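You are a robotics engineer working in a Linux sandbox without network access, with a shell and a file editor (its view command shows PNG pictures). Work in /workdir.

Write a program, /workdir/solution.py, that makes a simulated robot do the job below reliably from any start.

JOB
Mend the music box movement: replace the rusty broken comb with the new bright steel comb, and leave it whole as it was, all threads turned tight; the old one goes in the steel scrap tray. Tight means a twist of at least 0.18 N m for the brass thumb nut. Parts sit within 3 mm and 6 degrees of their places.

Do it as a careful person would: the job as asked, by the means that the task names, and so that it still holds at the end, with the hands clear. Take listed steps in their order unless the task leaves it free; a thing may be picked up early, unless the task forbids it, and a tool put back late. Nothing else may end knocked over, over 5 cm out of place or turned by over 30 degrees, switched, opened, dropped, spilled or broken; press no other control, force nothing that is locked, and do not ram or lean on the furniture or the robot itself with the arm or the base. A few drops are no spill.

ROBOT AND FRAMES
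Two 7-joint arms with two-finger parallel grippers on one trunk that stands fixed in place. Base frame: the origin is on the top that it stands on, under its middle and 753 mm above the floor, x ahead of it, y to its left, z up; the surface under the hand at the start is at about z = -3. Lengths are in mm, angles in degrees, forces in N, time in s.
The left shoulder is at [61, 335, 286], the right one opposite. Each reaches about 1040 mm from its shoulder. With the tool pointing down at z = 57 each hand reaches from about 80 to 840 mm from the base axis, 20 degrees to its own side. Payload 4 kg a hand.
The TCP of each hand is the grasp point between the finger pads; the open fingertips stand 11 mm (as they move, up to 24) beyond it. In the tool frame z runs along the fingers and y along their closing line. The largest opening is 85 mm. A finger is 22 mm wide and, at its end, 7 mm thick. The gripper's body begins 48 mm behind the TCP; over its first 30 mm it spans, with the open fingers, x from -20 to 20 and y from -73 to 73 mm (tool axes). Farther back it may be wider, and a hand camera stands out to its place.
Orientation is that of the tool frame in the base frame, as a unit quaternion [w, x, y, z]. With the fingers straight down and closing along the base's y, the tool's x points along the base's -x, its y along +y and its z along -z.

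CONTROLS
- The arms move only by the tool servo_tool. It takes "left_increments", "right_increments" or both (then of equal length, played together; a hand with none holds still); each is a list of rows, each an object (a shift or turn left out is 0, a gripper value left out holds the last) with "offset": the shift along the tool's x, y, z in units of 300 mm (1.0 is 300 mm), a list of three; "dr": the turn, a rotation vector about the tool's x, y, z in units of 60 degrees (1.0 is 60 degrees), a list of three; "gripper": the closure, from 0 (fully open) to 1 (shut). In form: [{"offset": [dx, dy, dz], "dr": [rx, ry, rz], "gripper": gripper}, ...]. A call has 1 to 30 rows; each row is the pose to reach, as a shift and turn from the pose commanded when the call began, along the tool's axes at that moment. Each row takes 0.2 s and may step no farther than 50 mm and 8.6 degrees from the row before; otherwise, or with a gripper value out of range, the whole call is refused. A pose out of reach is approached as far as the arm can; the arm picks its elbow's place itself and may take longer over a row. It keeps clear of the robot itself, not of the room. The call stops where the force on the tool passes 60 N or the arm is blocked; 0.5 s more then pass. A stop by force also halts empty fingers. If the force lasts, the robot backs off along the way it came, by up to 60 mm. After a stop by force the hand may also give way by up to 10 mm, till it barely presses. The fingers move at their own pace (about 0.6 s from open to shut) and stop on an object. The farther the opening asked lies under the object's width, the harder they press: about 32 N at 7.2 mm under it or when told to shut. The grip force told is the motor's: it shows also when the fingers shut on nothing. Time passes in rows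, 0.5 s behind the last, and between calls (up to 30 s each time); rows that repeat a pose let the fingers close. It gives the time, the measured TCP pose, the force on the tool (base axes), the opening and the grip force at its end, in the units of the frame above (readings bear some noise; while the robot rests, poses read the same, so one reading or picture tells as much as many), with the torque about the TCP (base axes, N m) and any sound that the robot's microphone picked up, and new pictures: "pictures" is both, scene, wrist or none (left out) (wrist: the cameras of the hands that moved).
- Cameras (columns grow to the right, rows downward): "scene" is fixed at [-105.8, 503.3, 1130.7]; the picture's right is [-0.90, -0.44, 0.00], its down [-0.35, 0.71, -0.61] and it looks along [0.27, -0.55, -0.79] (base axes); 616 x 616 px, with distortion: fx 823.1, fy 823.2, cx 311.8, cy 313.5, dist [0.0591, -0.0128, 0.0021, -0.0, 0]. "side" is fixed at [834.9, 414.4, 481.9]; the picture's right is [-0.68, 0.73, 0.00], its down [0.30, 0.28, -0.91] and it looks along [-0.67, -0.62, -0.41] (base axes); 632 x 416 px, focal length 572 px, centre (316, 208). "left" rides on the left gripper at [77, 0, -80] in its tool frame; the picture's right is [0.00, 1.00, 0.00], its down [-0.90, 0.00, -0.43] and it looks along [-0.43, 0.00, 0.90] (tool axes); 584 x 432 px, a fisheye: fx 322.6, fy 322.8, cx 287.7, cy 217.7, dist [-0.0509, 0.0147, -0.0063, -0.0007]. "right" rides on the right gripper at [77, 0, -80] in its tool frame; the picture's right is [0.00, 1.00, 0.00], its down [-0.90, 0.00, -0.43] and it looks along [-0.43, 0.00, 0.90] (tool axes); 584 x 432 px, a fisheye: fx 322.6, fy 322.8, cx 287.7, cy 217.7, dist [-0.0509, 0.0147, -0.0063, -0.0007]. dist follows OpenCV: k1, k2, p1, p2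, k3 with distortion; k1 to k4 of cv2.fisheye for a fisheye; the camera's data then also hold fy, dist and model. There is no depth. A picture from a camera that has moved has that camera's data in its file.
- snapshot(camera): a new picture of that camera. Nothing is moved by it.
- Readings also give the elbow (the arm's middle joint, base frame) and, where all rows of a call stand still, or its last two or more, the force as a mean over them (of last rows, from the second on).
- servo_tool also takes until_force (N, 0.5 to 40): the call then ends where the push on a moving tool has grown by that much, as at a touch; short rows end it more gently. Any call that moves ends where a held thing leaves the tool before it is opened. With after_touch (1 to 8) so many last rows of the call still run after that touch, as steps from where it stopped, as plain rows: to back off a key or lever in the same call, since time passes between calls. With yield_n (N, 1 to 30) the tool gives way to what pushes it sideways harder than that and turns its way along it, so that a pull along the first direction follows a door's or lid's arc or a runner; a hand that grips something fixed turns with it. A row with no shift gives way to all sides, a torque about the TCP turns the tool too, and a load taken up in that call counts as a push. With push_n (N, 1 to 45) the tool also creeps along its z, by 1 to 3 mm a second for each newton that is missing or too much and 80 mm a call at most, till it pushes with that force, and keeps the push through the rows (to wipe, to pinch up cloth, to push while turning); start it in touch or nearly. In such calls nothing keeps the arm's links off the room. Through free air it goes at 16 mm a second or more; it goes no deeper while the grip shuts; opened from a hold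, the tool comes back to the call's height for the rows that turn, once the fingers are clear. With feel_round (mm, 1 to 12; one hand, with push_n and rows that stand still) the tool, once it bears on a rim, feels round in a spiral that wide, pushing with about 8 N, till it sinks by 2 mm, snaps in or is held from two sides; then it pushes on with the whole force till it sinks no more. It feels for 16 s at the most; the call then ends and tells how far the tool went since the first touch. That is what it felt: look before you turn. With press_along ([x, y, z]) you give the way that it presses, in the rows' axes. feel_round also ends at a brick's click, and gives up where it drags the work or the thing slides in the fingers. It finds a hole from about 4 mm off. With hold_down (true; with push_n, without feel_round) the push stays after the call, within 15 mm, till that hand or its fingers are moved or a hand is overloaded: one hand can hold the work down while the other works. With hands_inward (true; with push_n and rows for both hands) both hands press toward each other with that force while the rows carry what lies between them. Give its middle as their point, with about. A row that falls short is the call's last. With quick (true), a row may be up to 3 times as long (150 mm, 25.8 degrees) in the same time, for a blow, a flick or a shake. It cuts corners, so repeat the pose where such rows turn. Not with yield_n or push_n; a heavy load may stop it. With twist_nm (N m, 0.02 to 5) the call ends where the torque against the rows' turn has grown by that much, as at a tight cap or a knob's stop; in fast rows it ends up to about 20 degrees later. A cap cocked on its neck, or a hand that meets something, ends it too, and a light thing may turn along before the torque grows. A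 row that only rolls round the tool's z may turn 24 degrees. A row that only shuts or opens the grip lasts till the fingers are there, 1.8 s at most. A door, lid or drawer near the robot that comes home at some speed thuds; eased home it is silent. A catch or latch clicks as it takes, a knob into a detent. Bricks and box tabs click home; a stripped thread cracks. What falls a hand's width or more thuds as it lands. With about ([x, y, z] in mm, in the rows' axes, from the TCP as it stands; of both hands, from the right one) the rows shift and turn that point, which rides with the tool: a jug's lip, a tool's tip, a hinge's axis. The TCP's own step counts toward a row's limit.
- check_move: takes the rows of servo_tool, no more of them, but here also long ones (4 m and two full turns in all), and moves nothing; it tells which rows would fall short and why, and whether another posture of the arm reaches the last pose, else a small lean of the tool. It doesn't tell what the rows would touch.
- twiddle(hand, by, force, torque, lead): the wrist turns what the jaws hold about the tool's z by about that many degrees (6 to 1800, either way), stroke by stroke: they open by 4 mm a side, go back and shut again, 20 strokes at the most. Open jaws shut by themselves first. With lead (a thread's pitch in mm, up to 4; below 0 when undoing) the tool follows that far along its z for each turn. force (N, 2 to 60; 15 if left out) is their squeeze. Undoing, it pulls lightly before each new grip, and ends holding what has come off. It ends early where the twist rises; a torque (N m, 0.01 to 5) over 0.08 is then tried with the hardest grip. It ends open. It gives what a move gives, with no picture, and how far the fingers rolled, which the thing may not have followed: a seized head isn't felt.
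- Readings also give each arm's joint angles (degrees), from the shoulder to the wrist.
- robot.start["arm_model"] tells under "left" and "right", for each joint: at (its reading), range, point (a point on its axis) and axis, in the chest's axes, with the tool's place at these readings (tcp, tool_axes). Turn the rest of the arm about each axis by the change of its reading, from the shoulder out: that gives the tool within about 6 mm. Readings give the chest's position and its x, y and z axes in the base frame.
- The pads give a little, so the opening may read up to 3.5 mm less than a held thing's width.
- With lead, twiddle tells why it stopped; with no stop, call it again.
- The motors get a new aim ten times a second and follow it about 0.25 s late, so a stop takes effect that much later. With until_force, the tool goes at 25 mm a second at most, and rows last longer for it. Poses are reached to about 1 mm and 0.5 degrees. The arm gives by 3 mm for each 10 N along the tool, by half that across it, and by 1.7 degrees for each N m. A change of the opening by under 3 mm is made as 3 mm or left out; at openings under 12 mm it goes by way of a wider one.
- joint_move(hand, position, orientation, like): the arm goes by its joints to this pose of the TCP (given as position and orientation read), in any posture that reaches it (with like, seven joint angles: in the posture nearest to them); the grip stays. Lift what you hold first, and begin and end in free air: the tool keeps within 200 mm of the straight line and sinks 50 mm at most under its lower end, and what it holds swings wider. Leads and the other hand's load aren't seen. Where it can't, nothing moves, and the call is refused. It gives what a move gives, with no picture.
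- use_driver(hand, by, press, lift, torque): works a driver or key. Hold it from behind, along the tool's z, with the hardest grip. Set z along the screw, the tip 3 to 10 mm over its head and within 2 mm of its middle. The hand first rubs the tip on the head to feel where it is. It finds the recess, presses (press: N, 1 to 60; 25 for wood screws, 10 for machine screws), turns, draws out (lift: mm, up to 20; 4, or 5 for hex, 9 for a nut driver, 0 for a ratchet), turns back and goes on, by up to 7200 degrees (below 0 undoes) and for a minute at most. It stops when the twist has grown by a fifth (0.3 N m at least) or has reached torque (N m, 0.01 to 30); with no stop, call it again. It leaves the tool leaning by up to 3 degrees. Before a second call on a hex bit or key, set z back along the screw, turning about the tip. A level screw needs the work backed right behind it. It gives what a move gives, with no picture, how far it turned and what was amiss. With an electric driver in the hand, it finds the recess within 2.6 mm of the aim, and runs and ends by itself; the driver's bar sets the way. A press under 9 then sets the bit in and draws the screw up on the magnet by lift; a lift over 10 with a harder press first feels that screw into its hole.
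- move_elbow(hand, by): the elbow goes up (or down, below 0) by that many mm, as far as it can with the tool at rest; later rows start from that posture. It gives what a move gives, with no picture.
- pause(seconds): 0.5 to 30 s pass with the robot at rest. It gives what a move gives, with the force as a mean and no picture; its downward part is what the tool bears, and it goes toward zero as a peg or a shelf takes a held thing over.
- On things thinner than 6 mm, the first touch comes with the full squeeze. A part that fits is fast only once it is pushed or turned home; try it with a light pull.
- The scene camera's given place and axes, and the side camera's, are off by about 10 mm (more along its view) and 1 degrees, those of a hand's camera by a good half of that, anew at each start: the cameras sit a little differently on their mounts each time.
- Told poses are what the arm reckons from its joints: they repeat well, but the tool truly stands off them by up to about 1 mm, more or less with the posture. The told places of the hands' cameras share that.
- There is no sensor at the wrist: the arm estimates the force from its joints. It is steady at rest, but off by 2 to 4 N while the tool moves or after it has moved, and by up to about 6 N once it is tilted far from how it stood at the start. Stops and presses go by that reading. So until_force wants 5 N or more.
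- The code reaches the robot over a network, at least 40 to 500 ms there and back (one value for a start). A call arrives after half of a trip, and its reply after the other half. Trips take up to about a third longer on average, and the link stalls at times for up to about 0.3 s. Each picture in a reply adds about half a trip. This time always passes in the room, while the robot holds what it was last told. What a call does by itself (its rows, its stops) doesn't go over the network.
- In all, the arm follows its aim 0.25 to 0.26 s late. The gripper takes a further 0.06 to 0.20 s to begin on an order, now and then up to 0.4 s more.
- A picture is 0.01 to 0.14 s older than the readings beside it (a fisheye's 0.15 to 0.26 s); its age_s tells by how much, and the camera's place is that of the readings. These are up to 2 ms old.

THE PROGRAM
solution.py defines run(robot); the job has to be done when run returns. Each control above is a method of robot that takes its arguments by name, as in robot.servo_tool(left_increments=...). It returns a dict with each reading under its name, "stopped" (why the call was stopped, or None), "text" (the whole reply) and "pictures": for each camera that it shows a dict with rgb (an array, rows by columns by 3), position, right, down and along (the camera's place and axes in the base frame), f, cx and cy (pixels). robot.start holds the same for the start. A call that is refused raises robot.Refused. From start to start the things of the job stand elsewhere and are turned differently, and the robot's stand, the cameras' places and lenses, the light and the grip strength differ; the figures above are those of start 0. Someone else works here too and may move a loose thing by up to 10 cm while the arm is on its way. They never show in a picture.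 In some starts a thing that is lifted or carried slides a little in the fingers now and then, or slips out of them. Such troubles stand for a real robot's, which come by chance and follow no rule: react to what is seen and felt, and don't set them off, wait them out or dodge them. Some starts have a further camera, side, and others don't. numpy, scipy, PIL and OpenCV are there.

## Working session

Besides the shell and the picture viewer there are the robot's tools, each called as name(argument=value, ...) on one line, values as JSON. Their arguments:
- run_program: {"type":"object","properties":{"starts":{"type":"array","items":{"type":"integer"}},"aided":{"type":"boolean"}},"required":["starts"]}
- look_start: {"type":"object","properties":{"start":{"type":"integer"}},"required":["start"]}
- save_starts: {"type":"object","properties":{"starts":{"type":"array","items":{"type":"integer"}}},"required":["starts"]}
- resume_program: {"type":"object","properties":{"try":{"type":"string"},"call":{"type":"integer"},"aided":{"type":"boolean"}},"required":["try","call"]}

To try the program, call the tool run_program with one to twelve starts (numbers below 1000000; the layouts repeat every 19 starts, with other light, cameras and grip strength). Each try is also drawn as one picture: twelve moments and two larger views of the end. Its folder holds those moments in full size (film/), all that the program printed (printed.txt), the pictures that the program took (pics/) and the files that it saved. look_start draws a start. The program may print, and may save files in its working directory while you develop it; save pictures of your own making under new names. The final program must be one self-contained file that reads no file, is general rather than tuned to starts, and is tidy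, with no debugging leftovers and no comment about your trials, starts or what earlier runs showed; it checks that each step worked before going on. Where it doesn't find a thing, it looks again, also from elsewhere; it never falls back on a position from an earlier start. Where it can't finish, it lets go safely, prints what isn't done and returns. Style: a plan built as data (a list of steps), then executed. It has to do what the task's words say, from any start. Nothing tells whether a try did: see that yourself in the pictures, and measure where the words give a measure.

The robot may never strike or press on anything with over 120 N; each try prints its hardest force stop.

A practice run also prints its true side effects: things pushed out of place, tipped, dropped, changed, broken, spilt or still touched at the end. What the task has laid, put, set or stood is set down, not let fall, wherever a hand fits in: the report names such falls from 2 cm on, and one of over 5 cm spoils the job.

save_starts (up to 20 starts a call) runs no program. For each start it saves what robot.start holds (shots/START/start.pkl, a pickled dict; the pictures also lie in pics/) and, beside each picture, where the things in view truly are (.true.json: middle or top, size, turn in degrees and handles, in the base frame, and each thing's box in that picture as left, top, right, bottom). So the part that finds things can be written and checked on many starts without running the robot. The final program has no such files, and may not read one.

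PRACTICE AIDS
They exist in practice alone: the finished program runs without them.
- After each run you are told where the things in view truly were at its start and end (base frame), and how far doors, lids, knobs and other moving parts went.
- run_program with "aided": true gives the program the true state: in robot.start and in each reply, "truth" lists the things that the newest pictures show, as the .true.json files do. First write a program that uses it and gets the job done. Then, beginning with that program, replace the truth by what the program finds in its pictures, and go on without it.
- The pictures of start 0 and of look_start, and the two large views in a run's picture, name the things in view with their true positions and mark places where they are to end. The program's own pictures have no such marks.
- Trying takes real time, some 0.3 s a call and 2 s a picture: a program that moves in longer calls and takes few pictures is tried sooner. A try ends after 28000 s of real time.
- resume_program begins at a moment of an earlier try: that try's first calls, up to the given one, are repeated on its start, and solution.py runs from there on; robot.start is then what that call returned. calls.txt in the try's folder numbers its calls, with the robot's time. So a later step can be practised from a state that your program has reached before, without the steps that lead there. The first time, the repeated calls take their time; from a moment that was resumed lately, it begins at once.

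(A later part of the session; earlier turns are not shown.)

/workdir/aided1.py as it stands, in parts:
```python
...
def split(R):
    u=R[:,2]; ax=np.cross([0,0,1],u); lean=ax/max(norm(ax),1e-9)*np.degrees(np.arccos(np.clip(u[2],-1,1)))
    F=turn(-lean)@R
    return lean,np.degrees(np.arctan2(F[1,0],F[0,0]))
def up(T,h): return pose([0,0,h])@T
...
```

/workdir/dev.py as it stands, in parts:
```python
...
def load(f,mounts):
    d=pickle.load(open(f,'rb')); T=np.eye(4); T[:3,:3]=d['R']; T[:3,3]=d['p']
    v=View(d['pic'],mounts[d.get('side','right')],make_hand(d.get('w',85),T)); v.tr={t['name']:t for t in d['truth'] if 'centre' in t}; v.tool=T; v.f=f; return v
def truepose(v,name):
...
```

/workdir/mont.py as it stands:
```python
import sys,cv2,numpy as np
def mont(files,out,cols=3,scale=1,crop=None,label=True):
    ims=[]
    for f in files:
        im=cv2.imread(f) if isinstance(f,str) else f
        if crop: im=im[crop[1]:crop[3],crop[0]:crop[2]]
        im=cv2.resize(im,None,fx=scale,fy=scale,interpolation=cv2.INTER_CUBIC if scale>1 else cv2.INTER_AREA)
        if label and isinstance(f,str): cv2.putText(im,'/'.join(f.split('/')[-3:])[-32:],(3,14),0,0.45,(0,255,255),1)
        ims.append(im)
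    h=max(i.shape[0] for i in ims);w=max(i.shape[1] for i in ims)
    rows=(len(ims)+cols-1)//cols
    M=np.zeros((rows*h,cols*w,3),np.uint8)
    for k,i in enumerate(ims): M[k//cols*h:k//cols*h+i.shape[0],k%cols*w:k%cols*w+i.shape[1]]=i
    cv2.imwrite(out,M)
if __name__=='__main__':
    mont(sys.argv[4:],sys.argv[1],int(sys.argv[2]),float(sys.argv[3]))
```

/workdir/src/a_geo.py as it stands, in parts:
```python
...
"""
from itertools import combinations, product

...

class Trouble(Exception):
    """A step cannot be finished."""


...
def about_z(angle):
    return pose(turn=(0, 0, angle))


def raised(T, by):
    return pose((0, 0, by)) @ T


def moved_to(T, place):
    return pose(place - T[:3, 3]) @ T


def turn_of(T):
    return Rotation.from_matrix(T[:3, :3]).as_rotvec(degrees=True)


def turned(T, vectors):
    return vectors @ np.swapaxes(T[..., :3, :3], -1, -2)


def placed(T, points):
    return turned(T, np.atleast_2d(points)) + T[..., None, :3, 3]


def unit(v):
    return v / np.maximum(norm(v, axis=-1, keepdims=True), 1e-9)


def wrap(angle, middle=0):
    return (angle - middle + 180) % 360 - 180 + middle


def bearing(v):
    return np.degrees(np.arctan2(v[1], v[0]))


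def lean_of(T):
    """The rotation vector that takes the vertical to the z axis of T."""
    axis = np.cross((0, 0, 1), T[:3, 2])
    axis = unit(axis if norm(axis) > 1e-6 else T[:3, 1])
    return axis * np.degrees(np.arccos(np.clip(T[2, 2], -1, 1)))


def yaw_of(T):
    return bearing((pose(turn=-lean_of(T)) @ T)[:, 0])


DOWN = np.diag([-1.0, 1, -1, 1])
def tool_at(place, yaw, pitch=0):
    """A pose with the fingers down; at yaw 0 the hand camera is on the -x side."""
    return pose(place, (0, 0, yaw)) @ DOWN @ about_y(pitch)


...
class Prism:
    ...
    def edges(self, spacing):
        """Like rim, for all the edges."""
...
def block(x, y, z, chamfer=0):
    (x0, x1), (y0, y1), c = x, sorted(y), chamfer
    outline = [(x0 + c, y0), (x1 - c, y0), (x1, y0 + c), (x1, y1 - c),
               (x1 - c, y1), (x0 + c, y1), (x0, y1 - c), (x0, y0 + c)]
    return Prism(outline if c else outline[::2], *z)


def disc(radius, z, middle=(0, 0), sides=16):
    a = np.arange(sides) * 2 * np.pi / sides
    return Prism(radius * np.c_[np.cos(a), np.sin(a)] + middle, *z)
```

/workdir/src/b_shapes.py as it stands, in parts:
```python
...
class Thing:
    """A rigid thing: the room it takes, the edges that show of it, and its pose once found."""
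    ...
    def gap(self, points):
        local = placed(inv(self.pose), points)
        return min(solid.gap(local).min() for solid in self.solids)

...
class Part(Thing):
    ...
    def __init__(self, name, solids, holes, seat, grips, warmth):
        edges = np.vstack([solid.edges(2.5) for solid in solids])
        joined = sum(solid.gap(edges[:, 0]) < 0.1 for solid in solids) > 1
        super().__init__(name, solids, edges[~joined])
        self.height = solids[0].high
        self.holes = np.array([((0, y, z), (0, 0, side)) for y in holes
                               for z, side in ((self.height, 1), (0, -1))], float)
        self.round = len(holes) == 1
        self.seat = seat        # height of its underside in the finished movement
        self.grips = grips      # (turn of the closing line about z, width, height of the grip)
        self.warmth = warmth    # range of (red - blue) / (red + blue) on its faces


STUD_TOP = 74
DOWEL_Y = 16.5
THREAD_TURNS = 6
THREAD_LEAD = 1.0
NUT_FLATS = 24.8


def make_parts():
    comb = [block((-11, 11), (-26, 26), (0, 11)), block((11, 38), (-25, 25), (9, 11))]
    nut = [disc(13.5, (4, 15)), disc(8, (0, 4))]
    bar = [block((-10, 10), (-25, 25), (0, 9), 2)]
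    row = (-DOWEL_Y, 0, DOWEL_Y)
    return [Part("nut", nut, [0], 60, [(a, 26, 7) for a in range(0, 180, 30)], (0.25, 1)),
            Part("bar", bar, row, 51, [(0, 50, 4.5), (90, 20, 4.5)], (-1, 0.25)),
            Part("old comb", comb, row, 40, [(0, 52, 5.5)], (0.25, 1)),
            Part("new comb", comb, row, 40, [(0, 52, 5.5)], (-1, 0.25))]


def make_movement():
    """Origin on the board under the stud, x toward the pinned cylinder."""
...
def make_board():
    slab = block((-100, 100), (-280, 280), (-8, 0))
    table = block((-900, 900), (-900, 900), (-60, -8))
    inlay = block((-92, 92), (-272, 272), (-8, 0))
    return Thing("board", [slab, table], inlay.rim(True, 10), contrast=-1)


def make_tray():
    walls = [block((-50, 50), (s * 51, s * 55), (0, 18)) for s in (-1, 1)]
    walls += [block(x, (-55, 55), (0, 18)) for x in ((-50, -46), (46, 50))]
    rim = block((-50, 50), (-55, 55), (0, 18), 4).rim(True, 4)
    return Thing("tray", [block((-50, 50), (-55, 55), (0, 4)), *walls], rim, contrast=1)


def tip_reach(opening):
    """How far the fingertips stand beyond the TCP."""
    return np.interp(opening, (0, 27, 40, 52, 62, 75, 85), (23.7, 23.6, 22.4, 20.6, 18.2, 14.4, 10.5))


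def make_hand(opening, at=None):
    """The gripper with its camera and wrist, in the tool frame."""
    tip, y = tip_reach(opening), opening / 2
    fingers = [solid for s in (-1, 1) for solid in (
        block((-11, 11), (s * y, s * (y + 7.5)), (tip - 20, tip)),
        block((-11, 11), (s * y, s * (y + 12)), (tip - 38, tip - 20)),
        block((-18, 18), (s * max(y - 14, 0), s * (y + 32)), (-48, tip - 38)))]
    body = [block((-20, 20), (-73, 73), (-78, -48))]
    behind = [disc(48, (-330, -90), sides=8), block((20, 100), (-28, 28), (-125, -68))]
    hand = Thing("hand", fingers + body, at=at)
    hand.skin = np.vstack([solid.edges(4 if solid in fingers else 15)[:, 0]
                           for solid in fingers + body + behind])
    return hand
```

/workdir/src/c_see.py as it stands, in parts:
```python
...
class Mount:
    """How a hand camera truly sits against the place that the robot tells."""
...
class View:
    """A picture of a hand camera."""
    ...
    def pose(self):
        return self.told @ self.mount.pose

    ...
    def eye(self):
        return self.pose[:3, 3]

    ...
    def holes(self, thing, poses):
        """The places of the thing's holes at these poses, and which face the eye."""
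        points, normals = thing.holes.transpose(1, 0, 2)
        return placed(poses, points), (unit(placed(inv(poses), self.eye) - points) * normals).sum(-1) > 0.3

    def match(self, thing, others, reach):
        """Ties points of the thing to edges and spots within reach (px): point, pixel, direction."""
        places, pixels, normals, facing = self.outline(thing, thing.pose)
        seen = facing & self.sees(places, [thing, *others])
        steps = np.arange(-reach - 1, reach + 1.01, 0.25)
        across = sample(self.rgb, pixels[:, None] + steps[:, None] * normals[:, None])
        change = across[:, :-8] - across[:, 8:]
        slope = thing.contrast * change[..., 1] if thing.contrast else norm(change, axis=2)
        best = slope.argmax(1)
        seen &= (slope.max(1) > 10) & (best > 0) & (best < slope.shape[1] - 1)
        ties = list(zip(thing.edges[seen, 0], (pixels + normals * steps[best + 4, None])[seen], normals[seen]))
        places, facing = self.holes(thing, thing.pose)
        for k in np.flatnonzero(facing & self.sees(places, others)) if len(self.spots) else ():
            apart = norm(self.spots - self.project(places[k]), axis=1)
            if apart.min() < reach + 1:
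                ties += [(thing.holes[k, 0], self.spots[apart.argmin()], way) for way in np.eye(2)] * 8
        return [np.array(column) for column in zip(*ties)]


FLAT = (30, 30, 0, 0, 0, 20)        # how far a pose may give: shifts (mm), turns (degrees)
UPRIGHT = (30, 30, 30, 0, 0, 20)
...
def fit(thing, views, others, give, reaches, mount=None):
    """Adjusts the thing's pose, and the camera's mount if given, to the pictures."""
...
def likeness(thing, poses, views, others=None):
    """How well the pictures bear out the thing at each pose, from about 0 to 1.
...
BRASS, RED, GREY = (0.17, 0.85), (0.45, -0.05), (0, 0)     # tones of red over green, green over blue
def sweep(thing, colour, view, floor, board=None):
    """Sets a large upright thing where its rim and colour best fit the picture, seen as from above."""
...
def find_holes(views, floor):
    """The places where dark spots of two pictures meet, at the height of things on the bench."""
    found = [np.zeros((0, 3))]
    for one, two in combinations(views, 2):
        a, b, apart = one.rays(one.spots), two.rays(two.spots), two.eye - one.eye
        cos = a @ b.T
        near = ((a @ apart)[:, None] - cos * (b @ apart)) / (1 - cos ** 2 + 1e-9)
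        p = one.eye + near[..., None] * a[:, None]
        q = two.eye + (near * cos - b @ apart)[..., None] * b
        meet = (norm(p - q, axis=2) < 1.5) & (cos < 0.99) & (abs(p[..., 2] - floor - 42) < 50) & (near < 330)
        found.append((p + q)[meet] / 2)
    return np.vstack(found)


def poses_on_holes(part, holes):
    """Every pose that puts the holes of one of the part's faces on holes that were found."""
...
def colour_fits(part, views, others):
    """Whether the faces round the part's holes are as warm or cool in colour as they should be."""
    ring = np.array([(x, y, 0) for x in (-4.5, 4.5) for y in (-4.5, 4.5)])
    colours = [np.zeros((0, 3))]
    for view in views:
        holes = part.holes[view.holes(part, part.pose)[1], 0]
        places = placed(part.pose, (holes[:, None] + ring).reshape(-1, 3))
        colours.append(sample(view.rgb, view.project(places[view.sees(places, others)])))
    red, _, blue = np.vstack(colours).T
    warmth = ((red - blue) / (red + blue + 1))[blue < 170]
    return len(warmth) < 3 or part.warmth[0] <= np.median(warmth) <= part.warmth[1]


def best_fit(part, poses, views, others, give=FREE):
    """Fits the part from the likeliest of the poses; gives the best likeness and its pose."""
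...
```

```bash
cd /workdir && python - <<'E'
import re
def sub(f,a,b):
    s=open(f).read(); assert s.count(a)==1,(f,a,s.count(a)); open(f,'w').write(s.replace(a,b))
sub('src/a_geo.py','''class Trouble(Exception):
    """A step cannot be finished."""
''','''class Setback(Exception):
    """A step did not work out and has to be begun again."""
''')
sub('src/a_geo.py','from itertools','from functools import lru_cache\nfrom itertools')
sub('src/a_geo.py','''def bearing(v):
    return np.degrees(np.arctan2(v[1], v[0]))
''','''def bearing(v):
    return np.degrees(np.arctan2(v[..., 1], v[..., 0]))


def tilt_of(T):
    return np.degrees(np.arccos(np.clip(T[..., 2, 2], -1, 1)))
''')
sub('src/a_geo.py','''    axis = unit(axis if norm(axis) > 1e-6 else T[:3, 1])
    return axis * np.degrees(np.arccos(np.clip(T[2, 2], -1, 1)))
''','''    return unit(axis if norm(axis) > 1e-6 else T[:3, 1]) * tilt_of(T)
''')
sub('src/a_geo.py','''    return bearing((pose(turn=-lean_of(T)) @ T)[:, 0])
''','''    return np.degrees(np.arctan2(T[..., 1, 0] - T[..., 0, 1], T[..., 0, 0] + T[..., 1, 1]))


def apart(A, B):
    """The level distance between two poses."""
    return norm((A - B)[..., :2, 3], axis=-1)
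''')
sub('src/a_geo.py','''def moved_to(T, place):
    return pose(place - T[:3, 3]) @ T
''','''def swung(T, turn):
    """The pose turned about its own origin by a rotation vector of the outer frame."""
    return pose(T[:3, 3], turn) @ pose(-T[:3, 3]) @ T
''')
s=open('src/c_see.py').read()
s=s.replace('apart = norm(self.spots','away = norm(self.spots').replace('apart.min()','away.min()').replace('apart.argmin()','away.argmin()').replace('a, b, apart =','a, b, base =').replace('@ apart','@ base')
s=s.replace('''    warmth = ((red - blue) / (red + blue + 1))[blue < 170]
''','''    warmth = (red - blue) / (red + blue + 1)
''')
open('src/c_see.py','w').write(s)
sub('src/b_shapes.py','''[(a, 26, 7) for a in range(0, 180, 30)], (0.25, 1))''','''[(a, 26, 7) for a in range(0, 180, 45)], (0.08, 1))''')
sub('src/b_shapes.py','''        self.warmth = warmth    # range of (red - blue) / (red + blue) on its faces
''','''        self.warmth = warmth    # range of (red - blue) / (red + blue) on its faces
        self.lost = False       # whether its pose is only a guess

    def resting(self, spot, turn):
        """Its pose when it is turned so and set in the middle of a spot."""
        points = turned(turn, self.edges[:, 0])
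        x, y, _ = (points.min(0) + points.max(0)) / 2
        return spot @ pose((-x, -y, -points[:, 2].min())) @ turn

    def grasps(self):
        """Its poses in the tool frame for all the ways to take it, their widths and drawbacks."""
        ways = [(inv(tool_at((0, 0, height), turn + flip, pitch)
                     @ pose((aside, 0, height - 1.5 - short - tip_reach(width)))),
                 width, 4 * short + 3 * abs(aside) + 0.5 * abs(width - self.grips[0][1]))
                for (turn, width, height), flip, pitch, short, aside
                in product(self.grips, (0, 180), range(-180, 180, 15), (0, 2, 4), (0, -7, 7))]
        return [np.array(column) for column in zip(*ways)]
''')
sub('src/b_shapes.py','''NUT_FLATS = 24.8
''','''THREAD_LENGTH = THREAD_TURNS * THREAD_LEAD
''')
sub('src/b_shapes.py','''def tip_reach(opening):''','''def make_fixtures(board):
    """The room that the hands keep out of: the leaflet behind the board, and the robot's own feet."""
    leaflet = block((0, 400), (-450, 450), (-100, 400))
    feet = [disc(70, (-20, 110), (10, 0)), disc(60, (-20, 330), (60, 335)), disc(60, (-20, 330), (60, -335))]
    return [Thing("leaflet", [leaflet], at=board.pose @ pose((112, 0, 0), (0, 30, 0))),
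            Thing("robot", feet, at=np.eye(4))]


def tip_reach(opening):''')
s=open('src/b_shapes.py').read()
s=s[:s.index('def make_hand')]+'''def hand_solids(opening):
    """The fingers and the gripper's body in the tool frame."""
    tip, y = tip_reach(opening), opening / 2
    fingers = [solid for s in (-1, 1) for solid in (
        block((-11, 11), (s * y, s * (y + 7.5)), (tip - 20, tip)),
        block((-11, 11), (s * y, s * (y + 12)), (tip - 38, tip - 20)),
        block((-18, 18), (s * max(y - 14, 0), s * (y + 32)), (-48, tip - 38)))]
    return [*fingers, block((-20, 20), (-73, 73), (-78, -48))]


@lru_cache(maxsize=None)
def hand_skin(opening):
    """Points on the edges of the gripper, its camera and the wrist, in the tool frame."""
    behind = [disc(48, (-330, -90), sides=8), block((20, 100), (-28, 28), (-125, -68))]
    return np.vstack([solid.edges(4 if solid.high > -20 else 12)[:, 0] for solid in hand_solids(opening) + behind])
'''
open('src/b_shapes.py','w').write(s)
sub('dev.py',"make_hand(d.get('w',85),T)","Thing('hand',hand_solids(d.get('w',85)),at=T)")
E
cat > src/d_arm.py <<'E'


# ---------------------------------------------------------------- arms

WIDE_OPEN = 85


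class Arm:
    """An arm with its gripper and camera, moved by poses in the base frame."""

    def __init__(self, robot, side):
        self.robot, self.side = robot, side
        self.sign = 1 if side == "left" else -1
        self.shoulder = np.array((61, 335 * self.sign, 286))
        self.mount = Mount()
        self.calibrated = False
        self.load = None        # the part in the fingers
        self.hold = None        # its pose in the tool frame
        self.width = None       # the opening at which it was gripped
        self.read(robot.start)
        self.aim = self.pose

    def read(self, reply):
        turn = Rotation.from_quat(np.roll(reply[f"{self.side}_orientation"], -1))
        self.pose = pose(reply[f"{self.side}_position"], turn.as_rotvec(degrees=True))
        self.opening = reply[f"{self.side}_gripper_width"]

    def look(self):
        picture = self.robot.snapshot(camera=self.side)["pictures"][self.side]
        return View(picture, self.mount, Thing("hand", hand_solids(self.opening), at=self.pose))

    def twist(self):
        """The torque on the tool about the vertical."""
        return np.mean([self.robot.pause(seconds=0.5)[f"{self.side}_ft_torque"][2] for _ in range(3)])

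    def easy_yaw(self, tools):
        """The yaw from which the wrist can roll equally far both ways at these places."""
        return bearing(self.shoulder - tools[..., :3, 3]) - 20 * self.sign

    def above(self, target, turn=0):
        """The tool pointing down at the place of a pose, turned from its easiest yaw."""
        return tool_at(target[:3, 3], self.easy_yaw(target) + turn)

    def strain(self, tools):
        """How awkward these tool poses are; infinite where the arm should not go."""
        roll = abs(wrap(yaw_of(tools @ DOWN) - self.easy_yaw(tools)))
        tilt = tilt_of(tools @ DOWN)
        wrist = tools[..., :3, 3] - 315 * tools[..., :3, 2]
        cramped = norm(wrist - self.shoulder, axis=-1) < 285
        return np.where(cramped | (roll > 140) | (tilt > 62), np.inf, tilt + (roll / 35) ** 2)

    def path(self, targets, step, turn):
        """Poses from the present aim through the targets that never wind the wrist up."""
        poses = []
        for ends in zip([self.aim, *targets], targets):
            middle = self.easy_yaw(ends[0])
            a, b = (np.r_[T[:3, 3], lean_of(T @ DOWN), wrap(yaw_of(T @ DOWN), wrap(self.easy_yaw(T), middle))]
                    for T in ends)
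            shift, lean, roll = (norm(change) for change in np.split(b - a, (3, 6)))
            count = int(max(shift / step, (lean + roll) / turn)) + 2
            poses += [pose(v[:3], v[3:6]) @ about_z(v[6]) @ DOWN for v in np.linspace(a, b, count)[1:]]
        return poses

    def rows(self, poses, opening=None):
        grip = {} if opening is None else {"gripper": float(1 - min(opening, WIDE_OPEN) / WIDE_OPEN)}
        rows = [{"offset": (step[:3, 3] / 300).tolist(), "dr": (turn_of(step) / 60).tolist(), **grip}
                for step in inv(self.aim) @ poses]
        return {f"{self.side}_increments": rows}

    def reaches(self, targets):
        poses = self.path(targets, 400, 45)[:30]
        return "every row is in reach" in self.robot.check_move(**self.rows(poses))["text"]

    def servo(self, poses, opening=None, **limits):
        """Plays the poses in one call and tells whether the tool got to the last."""
        reply = self.robot.servo_tool(**self.rows(poses, opening), **limits)
        self.read(reply)
        arrived = not reply["stopped"] and "push_n" not in limits and norm((self.pose - poses[-1])[:3, 3]) < 6
        self.aim = poses[-1] if arrived else self.pose
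        if self.load:
            part = self.load
            part.pose = self.pose @ self.hold
            if self.opening < self.width - 8 or "left the tool" in str(reply["stopped"]):
                self.load, part.lost = None, True
                raise Setback(f"the {part.name} slipped out of the fingers")
        return arrived

    def glide(self, targets, opening=None, step=40, **limits):
        """Goes through the targets and tells whether nothing stopped the tool."""
        poses = self.path(targets, step, 8)
        return all(self.servo(poses[k:k + 20], opening, **limits) for k in range(0, len(poses), 20))

    def move(self, *targets, opening=None, step=40):
        if not self.glide(targets, opening, step):
            raise Setback(f"the {self.side} arm did not get through")

    def touch(self, target, step=1.5):
        """Goes gently toward the target and tells whether it met something."""
        return not self.glide([target], step=step, until_force=6)

    def settle(self, target):
        """Takes out what the tool is off the target."""
        for _ in range(3):
            if apart(self.pose, target) > 0.3:
                self.aim = self.pose
                self.move(target)

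    def roll(self, angle, sink=0, step=20, **limits):
        """Turns the tool clockwise, as seen from behind, by less than half a turn."""
        shares = np.linspace(0, 1, int(abs(angle) / step) + 2)[1:]
        return self.servo([self.aim @ pose((0, 0, sink * s), (0, 0, angle * s)) for s in shares], **limits)

    def grip(self, opening):
        self.servo([self.aim], opening)

    def unwind(self, target):
        """Goes to the target by the joints, into a posture with the elbow up and the wrist free."""
        swing = -self.sign * bearing(target[:3, 3] - self.shoulder)
        roll = -self.sign * wrap(yaw_of(target @ DOWN) - self.easy_yaw(target))
        like = np.array((swing - 15 - 0.2 * roll, 25, -25 - 0.28 * roll, 110, 15, 50, 0.82 * roll))
        turn = np.roll(Rotation.from_matrix(target[:3, :3]).as_quat(), 1)
        self.read(self.robot.joint_move(hand=self.side, position=target[:3, 3].tolist(),
                                        orientation=turn.tolist(), like=like.tolist()))
        self.aim = self.pose
E
cat > src/e_bench.py <<'E'


# ---------------------------------------------------------------- the bench

CLEAR = 125     # height of the TCP over the board at which the hand passes over everything


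class Bench:
    """What is known of the things on the bench, and the ways to find it out."""

    def __init__(self, robot):
        self.left, self.right = Arm(robot, "left"), Arm(robot, "right")
        self.arm = self.right       # the one that is over the bench
        self.movement, self.board, self.tray = make_movement(), make_board(), make_tray()
        self.parts = {part.name: part for part in make_parts()}
        self.fixtures = []
        self.lookouts = cycle([(270, -90, 290), (260, -10, 300), (250, 50, 280)])

    @property
    def floor(self):
        return self.movement.pose[2, 3]

    def things(self, *but):
        parts = [part for part in self.parts.values() if not part.lost]
        return [thing for thing in (self.movement, self.board, self.tray, *parts, *self.fixtures)
                if thing.pose is not None and thing not in but]

    def room(self, points, *but):
        return min(thing.gap(points) for thing in self.things(*but))

    def on_stud(self, part):
        return (part is not self.arm.load and part.pose is not None and tilt_of(part.pose) % 160 < 20
                and apart(part.pose, self.movement.pose) < 4 and part.pose[2, 3] < self.floor + STUD_TOP)

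    def lowest(self, tool, margin):
        """The tool let down from above till the hand or its load is within margin of something."""
        arm = self.arm
        points = hand_skin(round(arm.opening) if arm.load else WIDE_OPEN)
        if arm.load:
            points = np.vstack([points, placed(arm.hold, np.vstack([arm.load.edges[:, 0], arm.load.holes[:, 0]]))])
        tool = raised(tool, self.floor + CLEAR - tool[2, 3])
        for _ in range(10):
            tool = raised(tool, -max(self.room(placed(tool, points), arm.load) - margin, 0))
        return tool

    def rise(self):
        """Draws the hand back along its fingers, then up over everything."""
        back = self.arm.aim @ pose((0, 0, -np.clip(self.floor + CLEAR - self.arm.aim[2, 3], 0, 20)))
        self.arm.move(back, raised(back, max(self.floor + CLEAR - back[2, 3], 0)), step=20)

    def travel(self, target, opening=WIDE_OPEN):
        self.rise()
        self.arm.move(raised(target, max(self.floor + CLEAR - target[2, 3], 0)), target, opening=opening)

    def park(self):
        arm = self.arm
        self.rise()
        arm.move(tool_at((280, 100 * arm.sign, 230), 90 * arm.sign), parked(arm))

    def use(self, arm):
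        """Brings this arm over the bench in place of the other."""
        if arm is not self.arm:
            self.park()
            self.arm = arm
            arm.move(tool_at((300, 120 * arm.sign, 300), 90 * arm.sign), opening=WIDE_OPEN)
            arm.unwind(self.movement.pose @ tool_at((30, 0, 220), 90 * arm.sign))
        if not arm.calibrated:
            self.calibrate([], FLAT)

    def use_arm_for(self, *places):
        """Changes arms if only the other one can point down on all these places."""
        def slack(arm):
            return min(300, *(apart(place, pose(arm.shoulder)) for place in places))

        self.use(max((self.arm, self.right, self.left), key=slack))

    def overview(self, floor):
        """Finds the board and the movement from high up, each time from another place."""
        self.arm.move(tool_at(np.multiply(next(self.lookouts), (1, -self.arm.sign, 1)), 0, 12))
        view = self.arm.look()
        sweep(self.board, RED, view, floor)
        sweep(self.movement, BRASS, view, floor, self.board)
        return view

    def calibrate(self, views, give):
        """Looks at the movement from three sides, and fits the camera's mount along with it."""
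        arm, movement = self.arm, self.movement
        for place, yaw, pitch in (((30, 0, 125), 0, 25), ((0, 0, 120), 90, 0), ((0, 0, 120), 180, 0)):
            arm.move(movement.pose @ tool_at(place, yaw * arm.sign, pitch), opening=WIDE_OPEN)
            views.append(arm.look())
        with self.stack_following():
            fit(movement, views, [], give, (24, 16, 10, 6, 3, 2), arm.mount)
        arm.calibrated = likeness(movement, movement.pose, views, []) > 0.68
        if not arm.calibrated:
            arm.mount.pose = np.eye(4)
            raise Setback("the pictures of the movement do not agree")

    @contextmanager
    def stack_following(self):
        """Keeps the parts on the stud with the movement while its pose is corrected."""
        stack = [(part, inv(self.movement.pose) @ part.pose) for part in self.parts.values() if self.on_stud(part)]
        yield
        for part, local in stack:
            part.pose = self.movement.pose @ local

    def track(self, views):
        """Follows the movement, which slides a little when it is worked on."""
        movement, before = self.movement, self.movement.pose
        others = self.things(movement)
        with self.stack_following():
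            fit(movement, views, others, FLAT, (16, 8, 4, 2))
            seen = likeness(movement, movement.pose, views, others) > 0.55
            if not seen:
                movement.pose = before
        if not seen:
            raise Setback("the movement is not where it was")

    def find_tray(self, view):
        sweep(self.tray, GREY, view, self.floor)
        fit(self.tray, [view], [self.movement], FLAT, (4, 2))
        if likeness(self.tray, self.tray.pose, [view], [self.movement]) < 0.55:
            raise Setback("the tray is not to be seen")

    def recognise(self, part, views, guesses=()):
        """The likeness and the pose of the part in these pictures."""
        others = self.things(part)
        poses = [*guesses, *poses_on_holes(part, np.reshape(
            [hole for hole in find_holes(views, self.floor)
             if self.room(hole, part, self.movement, self.board, self.tray) > 2], (-1, 3)))]
        score, found = best_fit(part, poses, views, others)
        if score and min(tilt_of(found), 180 - tilt_of(found)) < 7:
            lean = lean_of(found)
            level = swung(found, unit(lean) * 180 * round(norm(lean) / 180) - lean)
            flat_score, flat = best_fit(part, [level], views, others, UPRIGHT)
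            if flat_score > score - 0.05:
                score, found = flat_score, flat
        if score and part.round:
            lean = lean_of(found)
            found = pose(found[:3, 3], lean) @ about_z(bearing(lean) - 90)
        return score, found

    def stud_poses(self, part):
        """The poses that the part may have after falling back over the stud."""
        yaws = (0,) if part.round else range(-90, 90, 6)
        return [self.movement.pose @ pose((0, 0, z), (0, 0, yaw))
                for z in range(part.seat, STUD_TOP, 2) for yaw in yaws]

    def look_for(self, part, place):
        """Looks down on a place from more and more sides till the part shows clearly."""
        self.use_arm_for(place)
        arm, views = self.arm, []
        rounds = (((-30, 30), 0.65), ((80, 125), 0.58), ((-80, -125), 0.45))
        height = max(self.lowest(arm.above(place, turn), 25)[2, 3] for turn in range(-120, 121, 40))
        place = raised(place, max(height, self.floor + 60) - place[2, 3])
        self.travel(arm.above(place, -30))
        for turns, enough in rounds:
            for turn in turns:
                arm.move(arm.above(place, turn))
                views.append(arm.look())
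            guesses = [] if part.lost else [part.pose]
            if apart(place, self.movement.pose) < 40:
                self.track(views)
                guesses += self.stud_poses(part)
            score, found = self.recognise(part, views, guesses)
            if score > enough:
                return found
        return None

    def locate(self, part):
        """Finds the part where it was last seen, or else anywhere on the bench."""
        rounds = [self.board.pose @ pose((x, y, 0)) for x, y in
                  ((-70, 0), (-50, 140), (-40, 250), (40, 140), (40, -140), (-50, -140), (-40, -250))]
        for place in [part.pose, *sorted(rounds, key=lambda place: apart(place, part.pose))]:
            found = self.look_for(part, place)
            if found is not None and apart(found, place) > 35:
                part.pose, part.lost = found, False
                found = self.look_for(part, found)
            part.lost = found is None
            if not part.lost:
                part.pose = found
                return
        raise Setback(f"the {part.name} is not to be seen")


def parked(arm):
    return tool_at((340, 420 * arm.sign, 350), 90 * arm.sign)
E
python - <<'E'
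def sub(f,a,b):
    s=open(f).read(); assert s.count(a)==1,(f,a,s.count(a)); open(f,'w').write(s.replace(a,b))
sub('/workdir/src/a_geo.py','from functools import lru_cache\nfrom itertools import combinations, product','from contextlib import contextmanager, suppress\nfrom functools import lru_cache\nfrom itertools import combinations, cycle, product')
E
```

```text
(no output)
```

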